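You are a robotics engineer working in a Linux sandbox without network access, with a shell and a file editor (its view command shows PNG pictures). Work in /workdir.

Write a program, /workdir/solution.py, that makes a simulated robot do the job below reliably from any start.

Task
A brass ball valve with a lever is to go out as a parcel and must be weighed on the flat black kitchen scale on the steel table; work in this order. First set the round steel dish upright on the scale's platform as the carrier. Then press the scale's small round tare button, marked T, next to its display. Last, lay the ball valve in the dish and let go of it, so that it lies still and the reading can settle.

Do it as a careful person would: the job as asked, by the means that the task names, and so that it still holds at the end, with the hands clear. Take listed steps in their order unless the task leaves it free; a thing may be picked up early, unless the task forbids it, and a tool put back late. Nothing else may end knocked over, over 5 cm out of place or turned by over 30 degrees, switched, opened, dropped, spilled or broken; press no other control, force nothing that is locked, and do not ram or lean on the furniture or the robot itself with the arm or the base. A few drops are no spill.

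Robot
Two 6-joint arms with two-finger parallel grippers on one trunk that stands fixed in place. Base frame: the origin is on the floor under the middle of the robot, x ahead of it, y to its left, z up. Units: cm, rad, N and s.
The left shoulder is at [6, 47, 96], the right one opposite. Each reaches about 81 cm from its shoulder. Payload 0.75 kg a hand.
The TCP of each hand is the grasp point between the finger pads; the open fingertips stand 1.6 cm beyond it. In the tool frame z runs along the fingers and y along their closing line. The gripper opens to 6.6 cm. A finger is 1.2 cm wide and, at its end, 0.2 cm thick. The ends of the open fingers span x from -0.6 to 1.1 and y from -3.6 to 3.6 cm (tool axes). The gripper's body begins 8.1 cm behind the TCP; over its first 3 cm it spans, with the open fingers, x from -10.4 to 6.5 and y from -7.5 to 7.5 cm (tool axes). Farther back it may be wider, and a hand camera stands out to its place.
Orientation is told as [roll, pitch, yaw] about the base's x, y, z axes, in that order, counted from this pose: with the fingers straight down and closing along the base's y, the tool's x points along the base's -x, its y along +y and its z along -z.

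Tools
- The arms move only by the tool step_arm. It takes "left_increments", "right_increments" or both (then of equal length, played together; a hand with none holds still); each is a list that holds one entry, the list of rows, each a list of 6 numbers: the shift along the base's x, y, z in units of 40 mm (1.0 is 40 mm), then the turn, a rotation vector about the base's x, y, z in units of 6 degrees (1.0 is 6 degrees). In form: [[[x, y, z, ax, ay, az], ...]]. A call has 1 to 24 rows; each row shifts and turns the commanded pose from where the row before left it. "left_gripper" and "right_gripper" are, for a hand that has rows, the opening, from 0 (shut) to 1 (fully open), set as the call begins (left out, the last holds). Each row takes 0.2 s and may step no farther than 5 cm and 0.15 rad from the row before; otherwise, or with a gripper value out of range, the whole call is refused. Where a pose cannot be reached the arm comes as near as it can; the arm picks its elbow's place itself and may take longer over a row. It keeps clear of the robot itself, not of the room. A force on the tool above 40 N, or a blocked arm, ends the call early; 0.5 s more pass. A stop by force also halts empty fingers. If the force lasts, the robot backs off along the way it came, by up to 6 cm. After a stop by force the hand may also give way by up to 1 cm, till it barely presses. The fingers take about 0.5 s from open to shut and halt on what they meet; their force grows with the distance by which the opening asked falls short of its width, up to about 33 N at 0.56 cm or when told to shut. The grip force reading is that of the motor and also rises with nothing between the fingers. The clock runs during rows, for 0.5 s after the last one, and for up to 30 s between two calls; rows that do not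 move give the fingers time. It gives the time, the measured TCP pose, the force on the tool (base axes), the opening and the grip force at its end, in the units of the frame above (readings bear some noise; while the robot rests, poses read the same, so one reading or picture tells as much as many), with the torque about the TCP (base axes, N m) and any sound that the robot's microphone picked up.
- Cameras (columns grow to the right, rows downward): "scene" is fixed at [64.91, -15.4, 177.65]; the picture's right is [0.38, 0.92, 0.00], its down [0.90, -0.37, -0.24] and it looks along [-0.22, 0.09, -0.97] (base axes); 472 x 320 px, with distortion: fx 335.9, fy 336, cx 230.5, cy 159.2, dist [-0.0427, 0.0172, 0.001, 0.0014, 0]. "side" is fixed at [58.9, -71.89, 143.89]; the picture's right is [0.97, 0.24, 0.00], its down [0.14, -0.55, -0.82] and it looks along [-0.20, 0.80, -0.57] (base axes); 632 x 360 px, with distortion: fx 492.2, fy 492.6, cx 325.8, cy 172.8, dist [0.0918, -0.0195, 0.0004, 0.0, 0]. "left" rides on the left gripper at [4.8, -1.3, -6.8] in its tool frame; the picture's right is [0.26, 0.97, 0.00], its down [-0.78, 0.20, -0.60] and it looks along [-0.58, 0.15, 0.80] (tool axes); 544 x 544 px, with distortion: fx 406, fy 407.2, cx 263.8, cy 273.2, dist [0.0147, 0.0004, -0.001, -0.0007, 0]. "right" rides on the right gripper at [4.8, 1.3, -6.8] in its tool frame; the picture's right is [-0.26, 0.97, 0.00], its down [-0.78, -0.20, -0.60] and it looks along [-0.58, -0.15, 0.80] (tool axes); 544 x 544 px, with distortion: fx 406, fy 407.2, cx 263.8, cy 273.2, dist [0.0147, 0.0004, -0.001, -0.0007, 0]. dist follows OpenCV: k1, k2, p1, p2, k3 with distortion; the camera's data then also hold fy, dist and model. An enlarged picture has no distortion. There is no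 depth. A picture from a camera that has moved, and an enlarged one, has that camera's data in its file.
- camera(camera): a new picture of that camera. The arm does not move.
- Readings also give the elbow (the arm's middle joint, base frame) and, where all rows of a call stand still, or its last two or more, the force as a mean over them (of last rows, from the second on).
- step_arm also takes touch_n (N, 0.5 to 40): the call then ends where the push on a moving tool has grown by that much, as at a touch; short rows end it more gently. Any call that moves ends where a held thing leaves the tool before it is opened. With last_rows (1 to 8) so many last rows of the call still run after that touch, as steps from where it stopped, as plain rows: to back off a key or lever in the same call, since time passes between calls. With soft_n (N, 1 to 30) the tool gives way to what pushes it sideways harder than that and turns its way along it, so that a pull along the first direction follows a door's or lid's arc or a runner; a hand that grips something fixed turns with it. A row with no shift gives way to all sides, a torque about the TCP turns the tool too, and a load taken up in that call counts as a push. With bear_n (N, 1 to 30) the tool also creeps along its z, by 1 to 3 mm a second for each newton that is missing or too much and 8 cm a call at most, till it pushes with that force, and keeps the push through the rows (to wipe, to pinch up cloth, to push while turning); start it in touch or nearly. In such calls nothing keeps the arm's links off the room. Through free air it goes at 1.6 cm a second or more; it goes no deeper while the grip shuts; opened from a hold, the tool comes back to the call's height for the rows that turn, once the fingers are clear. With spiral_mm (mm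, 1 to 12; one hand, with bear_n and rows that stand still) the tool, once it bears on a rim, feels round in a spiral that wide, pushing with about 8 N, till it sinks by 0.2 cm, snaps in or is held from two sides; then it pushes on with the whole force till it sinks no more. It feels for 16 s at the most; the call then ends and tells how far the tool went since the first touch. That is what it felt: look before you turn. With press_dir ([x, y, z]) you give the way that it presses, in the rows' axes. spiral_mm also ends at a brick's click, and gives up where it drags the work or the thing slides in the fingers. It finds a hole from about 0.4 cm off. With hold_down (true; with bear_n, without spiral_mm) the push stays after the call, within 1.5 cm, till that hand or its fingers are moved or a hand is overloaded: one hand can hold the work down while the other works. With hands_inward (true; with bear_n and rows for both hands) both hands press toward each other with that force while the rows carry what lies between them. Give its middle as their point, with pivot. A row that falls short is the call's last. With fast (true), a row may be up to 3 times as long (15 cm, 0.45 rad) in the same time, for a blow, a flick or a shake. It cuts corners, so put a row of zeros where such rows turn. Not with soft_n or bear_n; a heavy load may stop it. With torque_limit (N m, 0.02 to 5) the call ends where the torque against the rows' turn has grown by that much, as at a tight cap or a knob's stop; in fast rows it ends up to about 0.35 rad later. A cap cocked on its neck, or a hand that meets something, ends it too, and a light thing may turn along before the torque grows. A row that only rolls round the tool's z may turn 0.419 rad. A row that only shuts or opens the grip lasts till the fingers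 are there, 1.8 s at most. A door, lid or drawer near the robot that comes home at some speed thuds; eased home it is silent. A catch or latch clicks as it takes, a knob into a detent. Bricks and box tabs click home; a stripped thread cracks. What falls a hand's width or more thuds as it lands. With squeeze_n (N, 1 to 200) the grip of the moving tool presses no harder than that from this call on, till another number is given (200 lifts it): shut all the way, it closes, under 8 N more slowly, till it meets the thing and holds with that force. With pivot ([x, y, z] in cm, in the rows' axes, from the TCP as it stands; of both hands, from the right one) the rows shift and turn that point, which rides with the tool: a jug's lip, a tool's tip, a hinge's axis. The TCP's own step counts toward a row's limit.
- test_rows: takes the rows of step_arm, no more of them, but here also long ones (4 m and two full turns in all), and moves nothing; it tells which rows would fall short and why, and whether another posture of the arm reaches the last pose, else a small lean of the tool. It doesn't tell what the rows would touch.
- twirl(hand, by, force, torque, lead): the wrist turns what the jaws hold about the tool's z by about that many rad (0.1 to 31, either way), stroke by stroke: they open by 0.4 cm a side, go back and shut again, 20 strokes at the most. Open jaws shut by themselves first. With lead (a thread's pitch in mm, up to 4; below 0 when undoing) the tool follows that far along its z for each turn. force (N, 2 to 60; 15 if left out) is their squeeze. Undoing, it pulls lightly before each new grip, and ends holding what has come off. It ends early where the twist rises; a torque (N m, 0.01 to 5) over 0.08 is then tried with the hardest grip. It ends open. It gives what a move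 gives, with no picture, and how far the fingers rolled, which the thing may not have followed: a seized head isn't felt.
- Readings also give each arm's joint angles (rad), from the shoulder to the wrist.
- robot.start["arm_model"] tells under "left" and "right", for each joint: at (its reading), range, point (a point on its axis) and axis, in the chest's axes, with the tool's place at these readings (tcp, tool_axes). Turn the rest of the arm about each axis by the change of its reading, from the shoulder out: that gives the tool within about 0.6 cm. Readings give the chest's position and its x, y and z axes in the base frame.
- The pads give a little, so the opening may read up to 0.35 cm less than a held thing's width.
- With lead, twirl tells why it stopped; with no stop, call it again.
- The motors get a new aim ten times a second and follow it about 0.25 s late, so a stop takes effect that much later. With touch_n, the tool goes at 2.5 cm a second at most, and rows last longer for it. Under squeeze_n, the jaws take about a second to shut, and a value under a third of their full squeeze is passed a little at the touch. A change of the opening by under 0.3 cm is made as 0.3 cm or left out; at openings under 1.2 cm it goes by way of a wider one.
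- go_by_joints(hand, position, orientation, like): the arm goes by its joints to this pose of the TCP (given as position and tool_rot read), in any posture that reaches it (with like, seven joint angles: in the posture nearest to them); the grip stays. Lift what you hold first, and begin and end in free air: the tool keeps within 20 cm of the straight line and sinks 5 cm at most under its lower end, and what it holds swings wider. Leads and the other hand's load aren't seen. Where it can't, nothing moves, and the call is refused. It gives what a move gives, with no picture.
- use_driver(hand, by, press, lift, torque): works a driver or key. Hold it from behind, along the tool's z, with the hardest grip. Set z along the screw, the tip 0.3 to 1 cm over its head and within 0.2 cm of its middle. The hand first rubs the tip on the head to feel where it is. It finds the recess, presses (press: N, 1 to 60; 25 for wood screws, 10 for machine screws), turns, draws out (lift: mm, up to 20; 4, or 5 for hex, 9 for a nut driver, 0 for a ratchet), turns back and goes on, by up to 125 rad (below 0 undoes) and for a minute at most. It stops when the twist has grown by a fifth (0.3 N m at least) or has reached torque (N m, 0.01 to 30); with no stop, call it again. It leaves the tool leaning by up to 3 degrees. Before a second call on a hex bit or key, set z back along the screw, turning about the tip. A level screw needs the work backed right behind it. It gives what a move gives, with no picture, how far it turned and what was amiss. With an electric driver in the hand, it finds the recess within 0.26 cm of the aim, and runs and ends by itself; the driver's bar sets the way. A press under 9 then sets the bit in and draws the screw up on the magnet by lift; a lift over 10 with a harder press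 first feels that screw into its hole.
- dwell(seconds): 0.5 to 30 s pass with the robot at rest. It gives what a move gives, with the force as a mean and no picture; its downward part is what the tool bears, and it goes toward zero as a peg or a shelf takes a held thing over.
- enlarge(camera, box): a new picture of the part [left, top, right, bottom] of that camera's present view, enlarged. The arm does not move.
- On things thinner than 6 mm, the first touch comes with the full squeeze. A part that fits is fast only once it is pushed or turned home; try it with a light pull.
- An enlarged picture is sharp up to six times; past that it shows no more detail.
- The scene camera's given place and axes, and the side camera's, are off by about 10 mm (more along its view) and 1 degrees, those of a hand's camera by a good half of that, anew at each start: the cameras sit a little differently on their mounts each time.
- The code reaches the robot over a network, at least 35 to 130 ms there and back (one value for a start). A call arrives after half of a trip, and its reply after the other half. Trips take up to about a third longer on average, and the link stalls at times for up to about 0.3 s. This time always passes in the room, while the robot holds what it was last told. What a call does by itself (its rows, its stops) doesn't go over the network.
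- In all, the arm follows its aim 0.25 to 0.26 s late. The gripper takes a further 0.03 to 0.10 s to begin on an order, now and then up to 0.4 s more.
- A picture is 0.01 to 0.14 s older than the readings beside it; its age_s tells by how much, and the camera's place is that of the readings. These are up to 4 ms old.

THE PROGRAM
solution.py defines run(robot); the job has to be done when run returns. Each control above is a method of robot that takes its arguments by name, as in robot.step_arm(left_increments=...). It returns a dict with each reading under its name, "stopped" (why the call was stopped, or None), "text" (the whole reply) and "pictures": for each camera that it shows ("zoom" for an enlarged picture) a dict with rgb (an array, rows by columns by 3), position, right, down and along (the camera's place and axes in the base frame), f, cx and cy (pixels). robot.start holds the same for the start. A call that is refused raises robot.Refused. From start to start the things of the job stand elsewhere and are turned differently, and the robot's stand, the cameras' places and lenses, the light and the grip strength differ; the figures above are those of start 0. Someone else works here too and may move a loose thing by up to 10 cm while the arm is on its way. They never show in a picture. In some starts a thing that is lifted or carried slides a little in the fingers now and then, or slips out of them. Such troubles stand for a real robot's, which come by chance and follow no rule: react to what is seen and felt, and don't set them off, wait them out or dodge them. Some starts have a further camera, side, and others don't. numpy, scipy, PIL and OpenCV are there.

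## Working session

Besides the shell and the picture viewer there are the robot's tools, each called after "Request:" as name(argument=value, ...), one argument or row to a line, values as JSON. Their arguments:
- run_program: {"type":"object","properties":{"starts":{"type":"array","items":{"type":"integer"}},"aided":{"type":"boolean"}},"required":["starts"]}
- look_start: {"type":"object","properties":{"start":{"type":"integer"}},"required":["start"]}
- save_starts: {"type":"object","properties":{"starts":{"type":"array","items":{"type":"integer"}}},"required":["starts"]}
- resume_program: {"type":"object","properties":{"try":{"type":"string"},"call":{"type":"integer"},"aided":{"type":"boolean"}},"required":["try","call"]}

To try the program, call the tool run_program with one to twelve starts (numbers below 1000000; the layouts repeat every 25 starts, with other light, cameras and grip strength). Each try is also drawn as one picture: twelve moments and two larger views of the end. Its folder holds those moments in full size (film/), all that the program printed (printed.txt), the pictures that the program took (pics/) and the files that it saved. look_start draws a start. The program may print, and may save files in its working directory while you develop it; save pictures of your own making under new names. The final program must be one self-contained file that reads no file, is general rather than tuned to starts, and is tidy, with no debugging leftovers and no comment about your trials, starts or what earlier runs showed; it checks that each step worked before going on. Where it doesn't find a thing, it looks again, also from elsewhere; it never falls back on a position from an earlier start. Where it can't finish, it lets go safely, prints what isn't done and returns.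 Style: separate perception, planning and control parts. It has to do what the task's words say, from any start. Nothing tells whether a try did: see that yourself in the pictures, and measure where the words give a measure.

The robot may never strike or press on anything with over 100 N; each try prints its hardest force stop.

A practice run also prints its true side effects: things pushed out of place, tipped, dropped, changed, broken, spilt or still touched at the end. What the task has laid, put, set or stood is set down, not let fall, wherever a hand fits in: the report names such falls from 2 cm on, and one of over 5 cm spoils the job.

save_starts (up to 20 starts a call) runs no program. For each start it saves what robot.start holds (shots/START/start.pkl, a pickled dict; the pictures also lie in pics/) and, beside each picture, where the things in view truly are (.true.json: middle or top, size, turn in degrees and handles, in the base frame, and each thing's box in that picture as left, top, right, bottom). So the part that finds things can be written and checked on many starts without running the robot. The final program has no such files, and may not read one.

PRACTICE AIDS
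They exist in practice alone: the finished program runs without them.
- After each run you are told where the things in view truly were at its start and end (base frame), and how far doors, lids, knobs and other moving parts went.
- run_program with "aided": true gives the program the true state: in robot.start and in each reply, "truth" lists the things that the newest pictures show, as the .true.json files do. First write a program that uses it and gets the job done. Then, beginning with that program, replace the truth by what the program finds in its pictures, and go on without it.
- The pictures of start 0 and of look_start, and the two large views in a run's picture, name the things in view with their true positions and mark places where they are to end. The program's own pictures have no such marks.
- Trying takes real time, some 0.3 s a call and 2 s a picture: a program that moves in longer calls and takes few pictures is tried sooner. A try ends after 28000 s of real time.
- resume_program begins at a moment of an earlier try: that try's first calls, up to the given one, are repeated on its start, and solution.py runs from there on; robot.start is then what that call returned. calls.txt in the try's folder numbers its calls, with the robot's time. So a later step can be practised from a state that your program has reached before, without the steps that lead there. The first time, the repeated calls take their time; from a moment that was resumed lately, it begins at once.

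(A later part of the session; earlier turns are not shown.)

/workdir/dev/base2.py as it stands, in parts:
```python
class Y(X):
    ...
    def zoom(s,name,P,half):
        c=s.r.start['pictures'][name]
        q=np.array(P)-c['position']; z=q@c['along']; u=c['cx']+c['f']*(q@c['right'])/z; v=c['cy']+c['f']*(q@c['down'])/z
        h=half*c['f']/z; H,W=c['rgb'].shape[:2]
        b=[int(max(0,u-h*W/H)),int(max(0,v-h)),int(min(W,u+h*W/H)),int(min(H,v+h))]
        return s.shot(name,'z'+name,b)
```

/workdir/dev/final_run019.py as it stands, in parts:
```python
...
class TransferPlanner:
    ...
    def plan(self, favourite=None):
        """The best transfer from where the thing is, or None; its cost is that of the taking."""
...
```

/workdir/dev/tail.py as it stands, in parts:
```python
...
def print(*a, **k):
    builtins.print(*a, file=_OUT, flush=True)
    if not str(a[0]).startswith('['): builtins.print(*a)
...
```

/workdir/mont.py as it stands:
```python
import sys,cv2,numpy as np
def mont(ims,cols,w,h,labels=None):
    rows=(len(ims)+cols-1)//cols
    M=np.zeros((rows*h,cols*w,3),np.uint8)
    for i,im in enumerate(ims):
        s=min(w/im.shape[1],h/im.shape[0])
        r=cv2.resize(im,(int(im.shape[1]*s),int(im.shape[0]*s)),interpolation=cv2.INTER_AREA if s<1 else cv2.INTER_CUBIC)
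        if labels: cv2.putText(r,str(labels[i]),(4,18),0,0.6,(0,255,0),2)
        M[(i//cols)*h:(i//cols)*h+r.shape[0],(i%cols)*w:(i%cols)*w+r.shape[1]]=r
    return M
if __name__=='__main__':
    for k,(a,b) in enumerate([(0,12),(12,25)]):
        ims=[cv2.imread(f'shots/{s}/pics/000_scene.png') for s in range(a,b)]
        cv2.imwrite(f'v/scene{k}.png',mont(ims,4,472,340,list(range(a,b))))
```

```bash
cd /workdir && cp -r src src_run019
python - <<'E'
import cv2,glob,os
from mont import mont
P=sorted(glob.glob('runs/021_start236/pics/*.png')); print([os.path.basename(p)[:-4] for p in P][14:44])
L=[p for p in P if 'left' in p or 'right' in p]; S=[p for p in P if 'scene' in p]
Z=sorted(glob.glob('runs/020_start233/pics/*zoom.png'))
ims=[cv2.imread(L[-1]),cv2.imread(L[-2]),cv2.imread(S[-1]),cv2.imread(Z[-1])]
f=cv2.imread(sorted(glob.glob('runs/020_start233/film/*'))[-1]); print(f.shape)
cv2.imwrite('v/p.png',mont(ims,4,330,330,[os.path.basename(p) for p in (L[-1],L[-2],S[-1],Z[-1])]))
E
tail -12 runs/020_start233/calls.txt
```

```text
['022_right', '026_right', '028_right', '033_scene', '036_right', '040_right', '042_right', '067_scene', '069_left', '075_left', '077_left', '091_scene', '092_side', '095_left', '098_left', '102_right', '106_left', '108_left', '110_scene', '111_side', '113_right', '117_left', '119_left', '121_scene', '123_left', '125_left', '128_scene', '130_left', '132_left', '135_scene']
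(400, 640, 3)
86 171.2 s step_arm
87 172.2 s step_arm
88 173.2 s step_arm
89 174.1 s step_arm
90 174.9 s step_arm
91 176.5 s step_arm
92 179.1 s step_arm
93 183.8 s step_arm
94 186.2 s step_arm
95 186.3 s camera
96 189.6 s dwell
97 189.7 s enlarge
```

View /workdir/v/p.png

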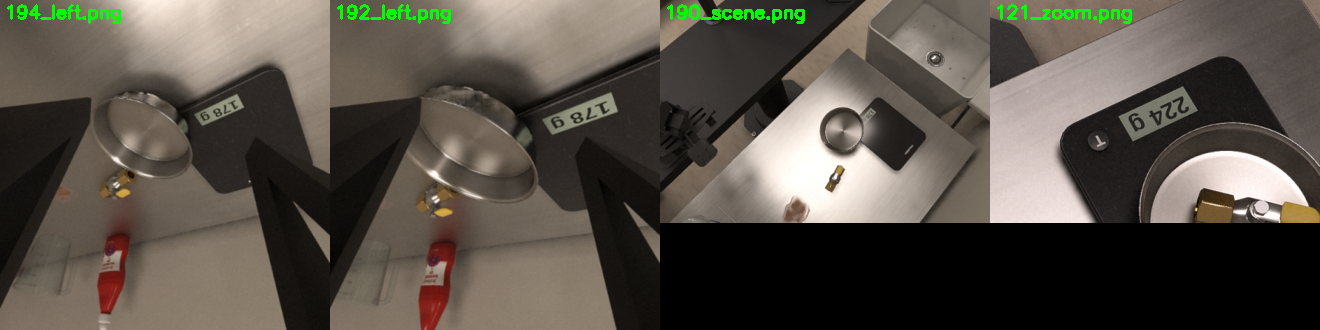

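```bash
cd /workdir && cat > solution.py <<'E'
import numpy as np, cv2
def run(robot):
    ims=[]
    r=robot.camera(camera='scene'); p=r['pictures']['scene']
    R=np.array([p[k] for k in ('right','down','along')]); q=R@(np.array((46,8,87))-p['position']); u=np.array([p['cx'],p['cy']])+p['f']*q[:2]/q[2]
    box=[int(u[0]-60),int(u[1]-42),int(u[0]+60),int(u[1]+42)]
    for k in range(8):
        r=robot.enlarge(camera='scene',box=box); ims.append(cv2.resize(r['pictures']['zoom']['rgb'][...,::-1],(315,213)))
        if k in (0,3,7): print(r.get('clock'),[(t['name'],t.get('centre'),t.get('yaw'),t.get('tilt')) for t in r.get('truth',[]) if 'valve' in t['name'] or 'dish' in t['name']])
        robot.dwell(seconds=0.5 if k<4 else 3.0)
    cv2.imwrite('watch.png',np.vstack([np.hstack(ims[:4]),np.hstack(ims[4:])]))
E
```

```text
(no output)
```

Request:
resume_program(
  try="020_start233",
  call=95,
  aided=true,
)

```text
start 233: the program ran to its end; ended at 206 s after 17 calls; force stops 0; side effects: none; picture: runs/022_start233/film.png
truly, at the start (base frame, cm): steel parts dish middle [37.5, -25.8, 87.1], turned 98.0 degrees; kitchen scale pan top [50.1, 8.0, 86.8], turned -90.0 degrees; kitchen scale tare button middle [39.7, 2.5, 86.9], slid to -0.0 (shut 0.0, open 0.2); ball valve middle [65.7, -12.1, 87.2], turned 27.0 degrees; kitchen scale middle [48.3, 8.0, 85.9], turned -90.0 degrees; stirring rod middle [50.0, -46.5, 85.3], turned 4.0 degrees; washing-up liquid middle [68.3, -36.0, 96.2], turned -90.0 degrees; safety goggles middle [44.0, -58.0, 88.7], turned -70.0 degrees; ball valve lever middle [67.0, -11.4, 89.8], turned to 0.0 degrees (shut 90.0, open 0.0); lab beaker middle [59.8, -60.0, 89.7], turned 0.0 degrees
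truly, at the end (base frame, cm): steel parts dish middle [50.9, 8.0, 88.9], turned 32.0 degrees; kitchen scale pan top [50.1, 8.0, 86.8], turned -90.0 degrees; kitchen scale tare button middle [39.7, 2.5, 86.9], slid to -0.0 (shut 0.0, open 0.2); ball valve middle [51.5, 9.0, 90.4], turned 49.0 degrees; stirring rod middle [50.0, -46.5, 85.3], turned 4.0 degrees; safety goggles middle [44.0, -58.0, 88.7], turned -70.0 degrees; ball valve lever middle [52.4, 10.1, 93.0], turned to 0.0 degrees (shut 90.0, open 0.0); kitchen scale middle [48.3, 8.0, 85.9], turned -90.0 degrees; washing-up liquid middle [68.3, -36.0, 96.2], turned -90.0 degrees
truly, parts that move: kitchen scale tare button slides from 0 (shut) to 2 (open) mm: -0 at the start, -0 to 2 on the way, -0 at the end; ball valve lever turns from 90 (shut) to 0 (open) degrees: 0 at the start, 0 to 0 on the way, 0 at the end
None [('steel parts dish', [50.9, 8.0, 88.9], 32.0, 0), ('ball valve', [51.5, 9.0, 90.4], 49.0, 0), ('ball valve lever', [52.4, 10.1, 93.0], None, None)]
None [('steel parts dish', [50.9, 8.0, 88.9], 32.0, 0), ('ball valve', [51.5, 9.0, 90.4], 49.0, 0), ('ball valve lever', [52.4, 10.1, 93.0], None, None)]
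None [('steel parts dish', [50.9, 8.0, 88.9], 32.0, 0), ('ball valve', [51.5, 9.0, 90.4], 49.0, 0), ('ball valve lever', [52.4, 10.1, 93.0], None, None)]
```

```bash
cd /workdir && cp dev/final_run019.py solution.py && cp $(ls -dt runs/*233* | head -1)/watch.png v/p.png
```

```text
(no output)
```

View /workdir/v/p.png

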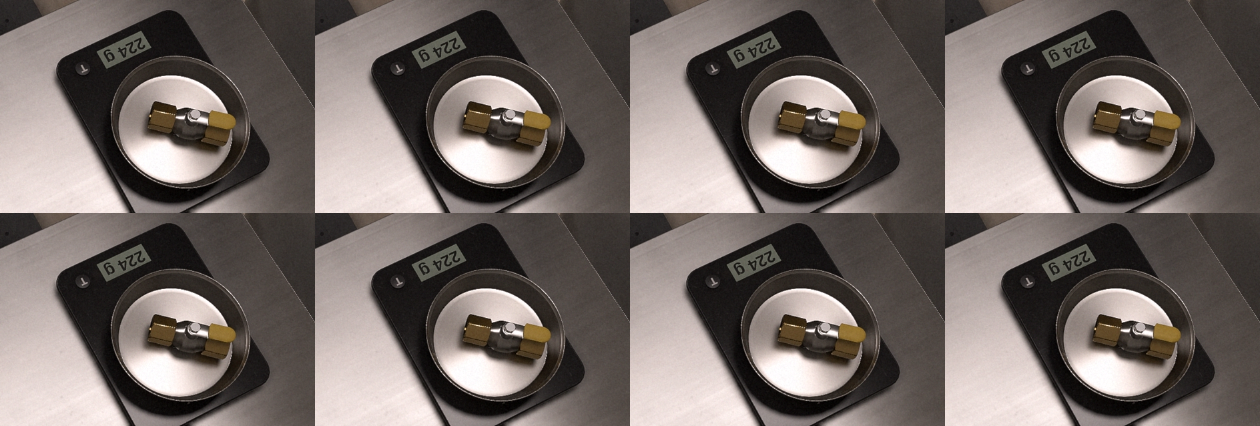

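```bash
cd /workdir; ls; wc -l src/*.py solution.py; cmp solution.py dev/final_run019.py && echo same; ls runs | tail -50
```

```text
build.py
dev
mont.py
pics
runs
shots
solution.py
src
src_run009
src_run012
src_run016
src_run017
src_run019
start0
tab.py
truth.py
v
   146 src/a_common.py
   600 src/b_perception.py
   519 src/c_planning.py
   163 src/d_control.py
   303 src/e_job.py
  1731 solution.py
  3462 total
same
017_start202
017_start203
017_start204
017_start205
017_start206
017_start207
017_start208
017_start209
017_start210
017_start211
018_start206
018_start209
018_start211
019_start212
019_start213
019_start214
019_start215
019_start216
019_start217
019_start218
019_start219
019_start220
019_start221
019_start222
019_start223
020_start224
020_start225
020_start226
020_start227
020_start228
020_start229
020_start230
020_start231
020_start232
020_start233
020_start234
020_start235
021_start123407
021_start236
021_start345615
021_start500000
021_start51213
021_start654323
021_start700009
021_start77003
021_start812318
021_start90024
021_start904321
021_start999904
022_start233
```

```bash
cd /workdir; cat src/a_common.py src/b_perception.py
```

```text
"""Weigh the ball valve: dish on the scale, tare, valve in the dish.

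The parts are perception (models fitted to pictures), planning (grips, places and routes within
reach and clear of things), control (moves that allow for the soft joints) and the job itself.
Lengths are in cm, angles in rad, and poses are 4 x 4 matrices in the base frame.
"""
import contextlib
import copy
import functools
import itertools
from dataclasses import dataclass, replace

import cv2
import numpy as np
from scipy.spatial.transform import Rotation

DEG = np.pi / 180
HANDS = ("left", "right")

# Sizes of the things. The scale's x runs from its display to its far end, and its pose lies on
# its top. The dish's pose lies under its floor. The valve's pose lies on its bore, x toward the
# lever's grip and z along the stem.
TABLE_HEIGHT = 85.0
SCALE_HALF = (11.0, 8.5)
SCALE_HEIGHT = 1.8
PAN = (1.8, 0.0, 0.0)
DISPLAY = (-8.6, 0.0, 0.0)
DISPLAY_HALF = (1.2, 3.0)
BUTTON = (-8.6, -5.5, 0.3)
DISH_RIM, DISH_HEIGHT = 7.4, 4.1
DISH_FLOOR, DISH_FLOOR_HEIGHT = 6.3, 1.25
DISH_DEPTH = DISH_HEIGHT - DISH_FLOOR_HEIGHT
VALVE_HALF, VALVE_RADIUS, VALVE_FLAT, VALVE_BORE_HEIGHT = 4.25, 1.7, 1.32, 1.75
VALVE_DRAG_RADIUS = 2.1  # how far from its middle the table's friction acts on it
BOTTLE_HALF, BOTTLE_HEIGHT = (3.9, 2.5), 22.5
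FULL_OPENING, NARROW_OPENING = 6.6, 5.0
STRAY = 17.0  # how far from its last place a thing is sought that has been moved or has fallen


class Setback(Exception):
    """A step did not work; the job looks again and tries anew."""


# ======================================================================================= Geometry

def shift(x, y, z):
    """Translations; the arguments broadcast."""
    offset = np.stack(np.broadcast_arrays(x, y, z), -1)
    pose = np.tile(np.eye(4), offset.shape[:-1] + (1, 1))
    pose[..., :3, 3] = offset
    return pose


def turn(axis, angle):
    """Rotations about the axis "x", "y" or "z"."""
    i, j = {"x": (1, 2), "y": (2, 0), "z": (0, 1)}[axis]
    pose = np.tile(np.eye(4), np.shape(angle) + (1, 1))
    pose[..., i, i] = pose[..., j, j] = np.cos(angle)
    pose[..., j, i] = np.sin(angle)
    pose[..., i, j] = -np.sin(angle)
    return pose


def twisted(pose, rotvec, pivot=None):
    """The pose turned by a rotation vector about a pivot (its own origin if none is given)."""
    rotvec = np.asarray(rotvec, float)
    matrix = Rotation.from_rotvec(rotvec.reshape(-1, 3)).as_matrix()
    matrix = matrix.reshape(rotvec.shape[:-1] + (3, 3))
    axes = matrix @ pose[..., :3, :3]
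    result = np.broadcast_to(pose, axes.shape[:-2] + (4, 4)).copy()
    result[..., :3, :3] = axes
    if pivot is not None:
        result[..., :3, 3] = pivot + matrix @ (origin(pose) - pivot)
    return result


def inverse(pose):
    result = np.array(pose)
    result[..., :3, :3] = np.swapaxes(pose[..., :3, :3], -1, -2)
    result[..., :3, 3] = -np.einsum("...ji,...j->...i", pose[..., :3, :3], origin(pose))
    return result


def apply(pose, points):
    """Points given in a pose's frame, expressed in the frame that the pose is given in."""
    points = np.asarray(points, float)
    offset = origin(pose) if points.ndim == 1 else origin(pose)[..., None, :]
    return points @ np.swapaxes(pose[..., :3, :3], -1, -2) + offset


def origin(pose):
    return pose[..., :3, 3]


def heading(pose):
    return np.arctan2(pose[..., 1, 0], pose[..., 0, 0])


def rotation_between(first, second):
    """The rotation vectors that take the first axes to the second."""
    matrix = second[..., :3, :3] @ np.swapaxes(first[..., :3, :3], -1, -2)
    vectors = Rotation.from_matrix(matrix.reshape(-1, 3, 3)).as_rotvec()
    return vectors.reshape(matrix.shape[:-1])


def angle_between(first, second):
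    return np.linalg.norm(rotation_between(first, second), axis=-1)


def blend(first, second, share):
    """Poses on the straight way from the first to the second."""
    share = np.asarray(share, float)[..., None]
    result = twisted(first, share * rotation_between(first, second))
    result[..., :3, 3] += share * (origin(second) - origin(first))
    return result


def distance(first, second):
    """The level distance between two poses."""
    return np.linalg.norm((origin(first) - origin(second))[..., :2], axis=-1)


def level_frame(pose):
    return shift(*origin(pose)) @ turn("z", heading(pose))


def is_upright(pose):
    return pose[2, 2] > 0.8


def grid(*values):
    """Every combination of the values, one flat array for each."""
    return [axis.ravel() for axis in np.meshgrid(*values, indexing="ij")]


def leaning(direction, lean, roll=0.0):
    """Tool axes with the fingers down, leaning toward a direction and rolled about themselves."""
    return turn("z", direction) @ turn("y", -np.asarray(lean)) @ turn("z", roll) @ turn("y", np.pi)


def finger_corners(opening, depths):
    """Corners of both fingers' sections at these depths behind their tips (tool frame)."""
    side, depth, front, outer = grid((-1, 1), depths, (0, 1), (0, 1))
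    x = np.where(front, 0.968 + 0.207 * depth, -0.023 - 0.346 * depth)
    y = opening / 2 + np.where(outer, 0.203 + 0.417 * depth, 0.093 * depth)
    return np.stack([x, side * y, 1.567 - depth], -1).reshape(2, len(depths), 2, 2, 3)


# ===================================================================================== Perception
# A model is fitted with eight numbers: a turn of the camera about its pivot (3), and the thing's
# shift (3), turn about the vertical and roll about its own x. Each has a spread that tells how
# far it may be off; a spread of nought holds it fixed.

def spreads(camera=0.0, level=0.0, height=0.0, yaw=0.0, roll=0.0):
    return np.array([camera, camera, camera, level, level, height, yaw, roll])


def displaced(pose, change):
    upright = turn("z", change[..., 6]) @ shift(*-origin(pose)) @ pose @ turn("x", change[..., 7])
    upright[..., :3, 3] = origin(pose) + change[..., 3:6]
    return upright


@dataclass
class Sighting:
    pose: np.ndarray
    camera_turn: np.ndarray
    score: float


def best_of(fits, least=0.0):
    """The Sighting with the best score, if that is above the least; else None."""
    return max((fit for fit in fits if fit and fit.score > least), key=lambda fit: fit.score,
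               default=None)


class View:
    """A picture without distortion, and where its camera is."""

    def __init__(self, picture):
        self.focal = np.array([picture["f"], picture.get("fy", picture["f"])], float)
        self.centre = np.array([picture["cx"], picture["cy"]], float)
        lens = np.array([[self.focal[0], 0, self.centre[0]],
                         [0, self.focal[1], self.centre[1]], [0, 0, 1]])
        self.size = picture["rgb"].shape[1::-1]
        distortion = np.array(picture.get("dist", np.zeros(5)), float)
        maps = cv2.initUndistortRectifyMap(lens, distortion, None, lens, self.size, cv2.CV_32FC1)
        self.rgb = cv2.remap(np.asarray(picture["rgb"], np.float32), *maps, cv2.INTER_LINEAR,
                             borderMode=cv2.BORDER_REPLICATE)
        self.clear = np.pad(np.ones((self.size[1] - 6, self.size[0] - 6), np.uint8), 3)
        u, _, v = np.linalg.svd(np.array([picture[k] for k in ("right", "down", "along")]).T)
        self.pose = shift(*picture["position"])
        self.pose[:3, :3] = u @ v
        self.pivot = origin(self.pose).copy()
        grey = cv2.GaussianBlur(self.rgb.mean(2), (0, 0), 0.8)
        self.slope = np.stack(np.gradient(grey)[::-1], -1)

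    def relative(self, pose, change):
        """The thing's pose in the camera's frame, with both changed."""
        return inverse(twisted(self.pose, change[..., :3], self.pivot)) @ displaced(pose, change)

    def pinhole(self, points):
        return self.centre + self.focal * points[..., :2] / np.maximum(points[..., 2:], 0.3)

    def pixels(self, points):
        return self.pinhole(apply(inverse(self.pose), points))

    def on_level(self, pixels, height):
        """Where the rays through these pixels meet a level plane."""
        flat = (np.asarray(pixels) - self.centre) / self.focal
        rays = np.concatenate([flat, np.ones_like(flat[..., :1])], -1) @ self.pose[:3, :3].T
        eye = origin(self.pose)
        return eye + rays * (height - eye[2]) / np.minimum(rays[..., 2:], -0.02)

    def pixels_per_cm(self, point):
        return self.focal[0] / max(apply(inverse(self.pose), point)[2], 3.0)

    def lookup(self, image, pixels):
        """The image's values at the nearest pixels."""
        column = np.clip(pixels[..., 0] + 0.5, 0, self.size[0] - 1).astype(int)
        row = np.clip(pixels[..., 1] + 0.5, 0, self.size[1] - 1).astype(int)
        return image[row, column]

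    def shows(self, points):
        return self.lookup(self.clear, self.pixels(points)) > 0

    def covered(self, points):
        """A copy in which what lies behind the hull of these points is left out of all fits."""
        view = copy.copy(self)
        view.clear = self.clear.copy()
        hull = cv2.convexHull(self.pixels(points).clip(-9e3, 9e3).astype(np.int32))
        cv2.fillConvexPoly(view.clear, hull, 0)
        cv2.polylines(view.clear, [hull], True, 0, 9)
        return view

    def tints(self):
        """Green over blue and red over green, as logarithms and without the colour cast."""
        log = np.log(cv2.GaussianBlur(self.rgb, (0, 0), 0.7) + 12)
        tints = np.stack([log[..., 1] - log[..., 2], log[..., 0] - log[..., 1]])
        neutral = (self.rgb.max(2) < 245) & (self.rgb.min(2) > 60) & (tints[0] < 0.4)
        if neutral.sum() > 100:
            tints -= np.median(tints[:, neutral], 1)[:, None, None]
        return tints


def solve(residuals, change, spread, steps):
    """A Gauss-Newton step on a batched residual function, with the spreads as a prior."""
    free = np.flatnonzero(spread)
    probes = np.tile(change, (len(free) + 1, 1))
    probes[np.arange(1, len(probes)), free] += steps[free]
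    values = residuals(probes)
    slopes = (values[1:] - values[0]) / steps[free, None]
    prior = spread[free] ** -2.0
    result = change.copy()
    result[free] -= np.linalg.solve(slopes @ slopes.T + np.diag(prior),
                                    slopes @ values[0] + prior * change[free])
    return result


class Outline:
    """Edges as points and tangents; a side of 1 is brighter on the right hand, 0 is unknown."""

    def __init__(self, *curves):
        self.points = np.concatenate([(c[1:] + c[:-1]) / 2 for c, _ in curves])
        tangents = np.concatenate([np.diff(c, axis=0) for c, _ in curves])
        self.tangents = tangents / np.linalg.norm(tangents, axis=1, keepdims=True)
        self.sides = np.concatenate([np.full(len(c) - 1, side) for c, side in curves])

    def project(self, view, relative, stride=1):
        """Pixels and unit normals of the points."""
        pixels = view.pinhole(apply(relative, self.points[::stride]))
        along = view.pinhole(apply(relative, (self.points + 0.02 * self.tangents)[::stride]))
        along -= pixels
        along /= np.linalg.norm(along, axis=-1, keepdims=True) + 1e-9
        return pixels, along[..., ::-1] * (-1, 1)

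    def edges(self, view, relative, span):
        """For each point the best edge within span pixels: where, its normal, seen, found."""
        pixels, normals = self.project(view, relative)
        offsets = np.arange(-span - 0.5, span + 0.6, 0.5)
        probes = (pixels[:, None] + offsets[:, None] * normals[:, None]).astype(np.float32)
        slope = cv2.remap(view.slope, probes[..., 0], probes[..., 1], cv2.INTER_LINEAR)
        across = (slope * normals[:, None]).sum(-1)
        strength = np.where(self.sides[:, None], across * self.sides[:, None], abs(across))
        strength *= abs(across) > 0.85 * np.linalg.norm(slope, axis=-1)
        before, middle, after = strength[:, :-2], strength[:, 1:-1], strength[:, 2:]
        peaks = middle * ((middle >= before) & (middle >= after) & (middle > 1.5))
        merit = np.sqrt(peaks) * np.exp(-0.5 * (offsets[1:-1] / span) ** 2)
        best = np.arange(len(pixels)), merit.argmax(1)
        bend = np.minimum(before[best] - 2 * middle[best] + after[best], -1e-6)
        offset = offsets[1 + best[1]] + (0.25 * (before[best] - after[best]) / bend).clip(-.3, .3)
        seen = view.lookup(view.clear, pixels) > 0
        places = pixels + offset[:, None] * normals
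        return places, normals, seen, seen & (merit[best] > 0)

    def refine(self, view, pose, change, spread, span, least=0.45):
        """Draw the outline onto the picture's edges; gives the change and how well it lies.

        The score suffers where less than the share least of the outline is in view.
        """
        while True:
            places, normals, seen, found = self.edges(view, view.relative(pose, change), span)
            if found.sum() < 12:
                return change, 0.0

            def misses(changes):
                pixels = view.pinhole(apply(view.relative(pose, changes), self.points[found]))
                return ((pixels - places[found]) * normals[found]).sum(-1)

            if span <= 1.5:
                close = np.exp(-0.5 * misses(change) ** 2).sum()
                return change, close / max(seen.sum(), least * len(seen))
            for _ in range(2):
                noise = np.hypot(0.3 * span, misses(change)) * np.sqrt(found.sum() / 40)
                change = solve(lambda c: misses(c) / noise, change, spread, np.full(8, 1e-4))
            span = max(1.5, 0.72 * span)

    def promising(self, view, pose, changes, tolerance, count):
        """Those of the changes that best line the outline up with the picture's blurred edges."""
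        slope = view.slope / np.sqrt((view.slope ** 2).sum(-1, keepdims=True) + 16)
        slope = slope * view.clear[..., None]
        x, y = slope[..., 0], slope[..., 1]
        field = cv2.GaussianBlur(np.dstack([x * x - y * y, 2 * x * y, x * x + y * y]),
                                 (0, 0), tolerance)
        field = field[..., :2] / (field[..., 2:] + 0.25 / tolerance)
        field = np.where(view.clear[..., None], field, 0)
        stride = max(1, len(self.points) // 56)
        merits, places = [], []
        for part in np.array_split(changes, len(changes) // 4000 + 1):
            pixels, normals = self.project(view, view.relative(pose, part), stride)
            x, y, here = normals[..., 0], normals[..., 1], view.lookup(field, pixels)
            seen = np.maximum(view.lookup(view.clear, pixels).mean(-1), 0.7)
            agreement = here[..., 0] * (x * x - y * y) + here[..., 1] * 2 * x * y
            merits.append(agreement.mean(-1) / seen)
            places.append(pixels[:, ::12].astype(np.float32))
        merits, places = np.concatenate(merits), np.concatenate(places)
        chosen = []
        for index in np.argsort(-merits)[:600]:
            if all(abs(places[index] - places[other]).max() > tolerance for other in chosen):
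                chosen.append(index)
                if len(chosen) == count:
< truncated lines 342-454 >
...ne) for points, tone in VALVE_PARTS]
        for points, tone in sorted(parts, key=lambda part: -np.linalg.norm(part[0].mean(0))):
            pixels = ((self.view.pinhole(points) - self.corner) * self.zoom).clip(-2000, 2000)
            hull = cv2.convexHull((16 * pixels).astype(np.int32))
            cv2.fillConvexPoly(image, hull, tone, cv2.LINE_8, 4)
        return cv2.pyrDown(image)

    def likeness(self, pose, change, least):
        """How well the valve covers the patch; less, where under the share least of it shows."""
        drawn = self.render(self.view.relative(pose, change))
        near = cv2.GaussianBlur(drawn, (0, 0), 9) > 0.01
        weight = self.trust * np.where(near, 1.0, 0.3)
        shown = (drawn * (self.trust > 0.1)).sum() / (drawn.sum() + 1e-6)
        overlap = 2 * (weight * drawn * self.tones).sum()
        total = (weight * (drawn ** 2 + self.tones ** 2)).sum() + 1e-6
        return min(1, shown / least) * overlap / total

    def slide(self, pose):
        """The pose moved over the table to where it best covers the patch, and its merit."""
        drawn = cv2.pyrDown(self.render(self.view.relative(pose, np.zeros(8))))[12:-12, 12:-12]
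        tones, trust = (cv2.pyrDown(image) for image in (self.tones * self.trust, self.trust))
        merit = (2 * cv2.matchTemplate(tones, drawn, cv2.TM_CCORR)
                 - cv2.matchTemplate(trust, drawn ** 2, cv2.TM_CCORR))
        _, best, _, where = cv2.minMaxLoc(merit)
        pixel = self.view.pixels(origin(pose)) + (np.array(where) - 12) * 4 / self.zoom
        return best, shift(*(self.view.on_level(pixel, pose[2, 3]) - origin(pose))) @ pose

    def refine(self, pose, spread, least=0.5):
        reach = self.view.focal[0] / self.view.pixels_per_cm(origin(pose))
        change = np.zeros(8)
        for blur in (3.0, 3.0, 2.0, 2.0, 1.4, 1.4, 1.0, 1.0, 1.0):
            def misses(changes):
                return np.array([cv2.GaussianBlur(self.trust * (self.render(relative) - self.tones),
                                                  (0, 0), blur).ravel()
                                 for relative in self.view.relative(pose, changes)]) * blur / 4

            steps = 0.07 * blur * np.array([*[1 / reach] * 3, 1, 1, 1, 0.3, 0.4])
            change = solve(misses, change, spread, steps)
        return Sighting(displaced(pose, change), change[:3], self.likeness(pose, change, least))


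def fit_valve(view, tones, place, spread):
    """The best fit of the valve near a place, standing on its foot or lying on a side."""
    patch = ValvePatch(view, tones, place)
    fits = []
    for roll, count, doubt in ((0.0, 3, 0.0), (105 * DEG, 1, 0.03), (-105 * DEG, 1, 0.03)):
        poses = shift(*place) @ turn("z", np.arange(0, 360, 15) * DEG) @ turn("x", roll)
        seeds = sorted(map(patch.slide, poses), key=lambda seed: -seed[0])[:count]
        free = spread + spreads(yaw=30 * DEG, roll=20 * DEG if roll else 0.0)
        for _, pose in seeds:
            fit = patch.refine(pose, free)
            fits.append(replace(fit, score=fit.score - doubt))
    return best_of(fits)


def brass_places(view, tones, height):
    """Places on a level where brass shows, each fit for the valve's middle; likeliest first."""
    count, _, stats, centres = cv2.connectedComponentsWithStats(
        ((tones > 0.6) & (view.clear > 0)).astype(np.uint8))
    places = view.on_level(centres[1:], height + 0.8)
    areas = np.array([stats[i + 1, cv2.CC_STAT_AREA] / view.pixels_per_cm(places[i]) ** 2
                      for i in range(count - 1)])
    groups = []
    free = (areas > 0.3) & (areas < 60) & (abs(places[:, 0] - 58) < 40) & (abs(places[:, 1]) < 65)
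    while free.any() and len(groups) < 8:
        largest = np.flatnonzero(free)[areas[free].argmax()]
        apart = np.linalg.norm(centres[1:] - centres[1 + largest], axis=1)
        group = free & (apart < 8 * view.pixels_per_cm(places[largest]))
        middle = np.average(centres[1:][group], 0, np.sqrt(areas[group]))
        groups.append(view.on_level(middle, height + 0.8) - (0, 0, 0.8))
        free &= ~group
    return groups


def find_valve(view, guess, spread, anywhere):
    """The valve near a guess, or anywhere at its height, or None.

    Other brass fittings resemble it, so a fit has to be better where nothing tells its place.
    It may be worse in a coarse picture, where the lever can lose its colour.
    """
    tones, coarse = brass_tones(view), view.pixels_per_cm(origin(guess)) < 6.5
    fits = [fit_valve(view, tones, place, spread + spreads(level=3.0))
            for place in brass_places(view, tones, guess[2, 3])
            if anywhere or distance(shift(*place), guess) < STRAY]
    return best_of(fits, 0.78 if anywhere else 0.55 if coarse else 0.7)


def find_dish(view, guess, spread):
    """The dish within twice the spread of a guess, or None."""
    outline = dish_outline(apply(inverse(guess), origin(view.pose)))
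    rough = outline.fit(view, guess, spread, samples=int(8000 + 150 * spread[3] ** 2))
    outline = dish_outline(apply(inverse(rough.pose), origin(view.pose)))
    start = np.r_[rough.camera_turn, origin(rough.pose) - origin(guess), 0, 0]
    change, score = outline.refine(view, guess, start, spread, 3.0)
    return Sighting(displaced(guess, change), change[:3], score) if score > 0.55 else None


def find_scale(view, guess, spread):
    """The scale within twice the spread of a guess, or None."""
    if spread[6] > 10 * DEG:
        rough = scale_outline().fit(view, guess, spread, int(20000 + 500 * spread[3] ** 2), 1.3)
        near = np.minimum(spread, spreads(np.inf, 1.0, np.inf, 3 * DEG))
        return best_of(find_scale(view, rough.pose @ turn("z", way), near) for way in (0, np.pi))
    fit = scale_outline(apply(inverse(guess), origin(view.pose))).fit(view, guess, spread)
    window = Outline(*[(c, -1) for c in rounded_box(np.array(DISPLAY), DISPLAY_HALF, 0.0, 0.25)])
    found = window.edges(view, view.relative(fit.pose, np.r_[fit.camera_turn, np.zeros(5)]), 2.0)[3]
    return fit if fit.score > 0.55 and found.mean() > 0.5 else None


def redness(view):
    yellow, red = view.tints()
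    return ramp(red - np.maximum(yellow, 0), 0.35, 0.7)


def bottle_likeness(view, red, poses):
    """For each pose, how well the bottle's flanks and foot part what is red from what isn't."""
    eye = apply(inverse(poses), origin(view.pose))
    borders = [(side, z, 0.97) for side in (-90, 90) for z in (0.8, 2.0, 3.2, 12.5, 14.0)]
    borders += [(side, 0.1, 0.9) for side in (-50, -25, 0, 25, 50)]
    side, z, width = np.array(borders).T
    angle = np.arctan2(eye[:, 1], eye[:, 0])[:, None] + side * DEG
    outward = np.stack([np.cos(angle), np.sin(angle), 0 * angle], -1)
    half = np.r_[BOTTLE_HALF, 0]
    edge = outward * half ** 2 * (width / np.linalg.norm(outward * half, axis=-1))[..., None]
    edge[..., 2] = z
    contrast, seen = 0.0, True
    for step, sign in ((-0.7, 0.5), (-0.3, 0.5), (0.3, -0.5), (0.8, -0.5)):
        pixels = view.pixels(apply(poses, edge + step * outward))
        contrast = contrast + sign * view.lookup(red, pixels)
        seen = seen & (view.lookup(view.clear, pixels) > 0)
    return (contrast * seen).sum(1) / np.maximum(seen.sum(1), 11)


def find_bottle(views, table):
    """The pose of the red bottle that suits all the views best, or None."""
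    reds = [redness(view) for view in views]
    x, y = grid(np.arange(30, 95, 0.4), np.arange(-65, 55, 0.4))
    feet = np.stack([x, y, np.full(len(x), table)], -1)
    near = [view.lookup(cv2.dilate(red, np.ones((9, 9))), view.pixels(feet + (0, 0, 1))) > 0.5
            for view, red in zip(views, reds)]
    feet = feet[np.any(near, 0)]
    if not len(feet):
        return None
    index, yaw = grid(np.arange(len(feet)), np.arange(0, 180, 20) * DEG)
    poses = shift(*feet[index].T) @ turn("z", yaw)
    scores = np.array([bottle_likeness(view, red, poses) for view, red in zip(views, reds)])
    best = scores.sum(0).argmax()
    return poses[best] if scores[:, best].max() > 0.4 else None


def read_display(view, scale):
    """Whether the display shows "0 g": True or False, or None where it can't be read."""
    down, right = grid(np.arange(1.05, -1.05, -0.025), np.arange(2.85, -2.85, -0.025))
    points = apply(scale, DISPLAY + np.stack([down, right, 0 * down], -1))
    if not view.shows(points).all():
        return None
    pixels = view.pixels(points).astype(np.float32).reshape(len(np.unique(down)), -1, 2)
    grey = cv2.remap(view.rgb.mean(2), pixels[..., 0], pixels[..., 1], cv2.INTER_LINEAR)
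    grey = cv2.GaussianBlur(grey, (0, 0), 1.2)
    depth = cv2.morphologyEx(grey, cv2.MORPH_BLACKHAT, np.ones((19, 19)))
    ink = (depth > max(0.5 * np.percentile(depth, 98), 8)).astype(np.uint8)
    _, labels, stats, _ = cv2.connectedComponentsWithStats(ink)
    glyphs = sorted((left, i) for i, (left, _, _, _, area) in enumerate(stats) if i and area > 90)
    if len(glyphs) < 2:
        return None
    first = labels == glyphs[0][1]
    loops, links = cv2.findContours(first.astype(np.uint8), cv2.RETR_CCOMP, cv2.CHAIN_APPROX_NONE)
    holes = [cv2.boundingRect(loop)[3] for loop, link in zip(loops, links[0]) if link[3] >= 0]
    return len(glyphs) == 2 and max(holes, default=0) > 0.55 * first.any(1).sum()


def past(view, name, pose):
    """The view without what the dish, the valve or a hand hides."""
    if name == "dish":
        points = thing_balls("dish")[0] * (1.08, 1.08, 1.05)
    elif name == "valve":
        points = 1.15 * np.concatenate([part for part, _ in VALVE_PARTS])
    else:
        centres, radii, _ = hand_balls(FULL_OPENING)
        ways = np.r_[np.eye(3), -np.eye(3)]
        points = np.concatenate([centres + np.outer(radii, way) for way in ways])
    return view.covered(apply(pose, points))


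def outline_in(view, name, pose):
    eye = apply(inverse(pose), origin(view.pose))
    return dish_outline(eye) if name == "dish" else scale_outline(eye)


def can_follow(name, view, last):
    """Whether enough of a thing would show in a view to tell if it is still there."""
    if name == "valve":
        return True
    return view.shows(apply(last, outline_in(view, name, last).points)).mean() > 0.15


def follow(name, view, last):
    """A thing's pose close to its last one, or None if it isn't there."""
    if name == "valve":
        free = spreads(0.3 * DEG, 0.8, 0.4, 10 * DEG, 0.0 if is_upright(last) else 10 * DEG)
        fit = ValvePatch(view, brass_tones(view), origin(last)).refine(last, free, least=0.1)
        return fit.pose if fit.score > 0.76 and distance(fit.pose, last) < 1.8 else None
    free = spreads(0.3 * DEG, 0.7, 0.25, 1 * DEG * (name == "scale"))
    fit = outline_in(view, name, last).fit(view, last, free, 6000, 0.3, least=0.2)
    return fit.pose if fit.score > 0.5 else None


def sight(world, name, view, spread, target=None):
    """A thing in a view, or None: sought round a target, else its last place, else anywhere."""
    last = getattr(world, name)
    anywhere = last is None and target is None
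    guess = shift(53, 0, 0) if anywhere else last.copy() if target is None else shift(*target)
    wide = 20.0 if anywhere else STRAY / 2
    if name == "scale":
        if world.dish is not None:
            view = past(view, "dish", world.dish)
        guess[2, 3] = world.table + SCALE_HEIGHT
        fit = last is not None and find_scale(view, last, spread + spreads(level=1.2, yaw=1 * DEG))
        return fit or find_scale(view, guess, spreads(spread[0], wide, 0.8, 90 * DEG))
    for _ in range(2):
        guess[2, 3] = world.resting_height(name, guess)
        if name == "valve":
            fit = find_valve(view, guess, spread, anywhere)
        else:
            fit = not anywhere and find_dish(view, guess, spread + spreads(level=1.2))
            fit = fit or find_dish(view, guess, spread + spreads(level=wide))
        if not fit or abs(world.resting_height(name, fit.pose) - guess[2, 3]) < 0.5:
            break
        guess = fit.pose.copy()
    return fit


class Eyes:
    """Takes pictures and keeps what has been learnt of the cameras' true places."""

    def __init__(self, robot):
        self.robot = robot
        self.fixed = {name: np.eye(4) for name in ("scene", "side")
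                      if name in robot.start["pictures"]}
        self.latest = {}
        self.mounts = {}

    def corrected(self, camera, picture):
        view = View(picture)
        view.pose = self.fixed[camera] @ view.pose
        view.pivot = origin(view.pose)
        return view

    def from_room(self, camera):
        picture = self.robot.camera(camera=camera)["pictures"][camera]
        self.latest[camera] = self.corrected(camera, picture)
        return self.latest[camera]

    def close_up(self, camera, point, radius):
        """An enlarged view of a fixed camera round a point, or None if it doesn't show it."""
        whole = self.latest[camera]
        if not whole.shows(point):
            return None
        size = np.array(whole.size)
        half = size * min(radius * whole.pixels_per_cm(point) / size[1], 0.5)
        centre = whole.pixels(point).clip(half, size - half)
        box = [int(value) for value in (*(centre - half), *(centre + half))]
        picture = self.robot.enlarge(camera=camera, box=box)["pictures"]["zoom"]
        return self.corrected(camera, picture)

    def register(self, camera, scale):
        """Correct a fixed camera's place, so that it sees the scale where a hand has seen it."""
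        view = self.from_room(camera)
        fit = find_scale(view, scale, spreads(camera=0.7 * DEG, level=1.4, height=1.2))
        if fit:
            pose = shift(*(origin(scale) - origin(fit.pose))) @ twisted(view.pose, fit.camera_turn)
            self.fixed[camera] = pose @ inverse(view.pose) @ self.fixed[camera]
            view.pose, view.pivot = pose, origin(pose)

    def from_hand(self, arm):
        """A hand's view; the first one also finds how the camera sits, by the fingers in it."""
        view = View(self.robot.camera(camera=arm.hand)["pictures"][arm.hand])
        if arm.hand not in self.mounts:
            free = spreads(0.4 * DEG, 0.6, 0.6)
            fit = finger_outline(arm.width()).fit(view, arm.measured(), free, 6000, 0.3)
            if fit.score < 0.7:
                raise Setback(f"the {arm.hand} camera doesn't show its fingers clearly")
            self.mounts[arm.hand] = inverse(fit.pose) @ twisted(view.pose, fit.camera_turn)
        view.pose, view.pivot = arm.pose() @ self.mounts[arm.hand], origin(arm.pose())
        for finger in finger_corners(arm.width(), (0.0, 5.5)):
            view = view.covered(apply(arm.pose(), finger.reshape(-1, 3)))
        return view

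    def past_hand(self, camera, arm):
        """The view of a hand's own camera or of a fixed one, without what that hand hides."""
        if camera == arm.hand:
            return self.from_hand(arm)
        return past(self.from_room(camera), "hand", arm.pose())
```

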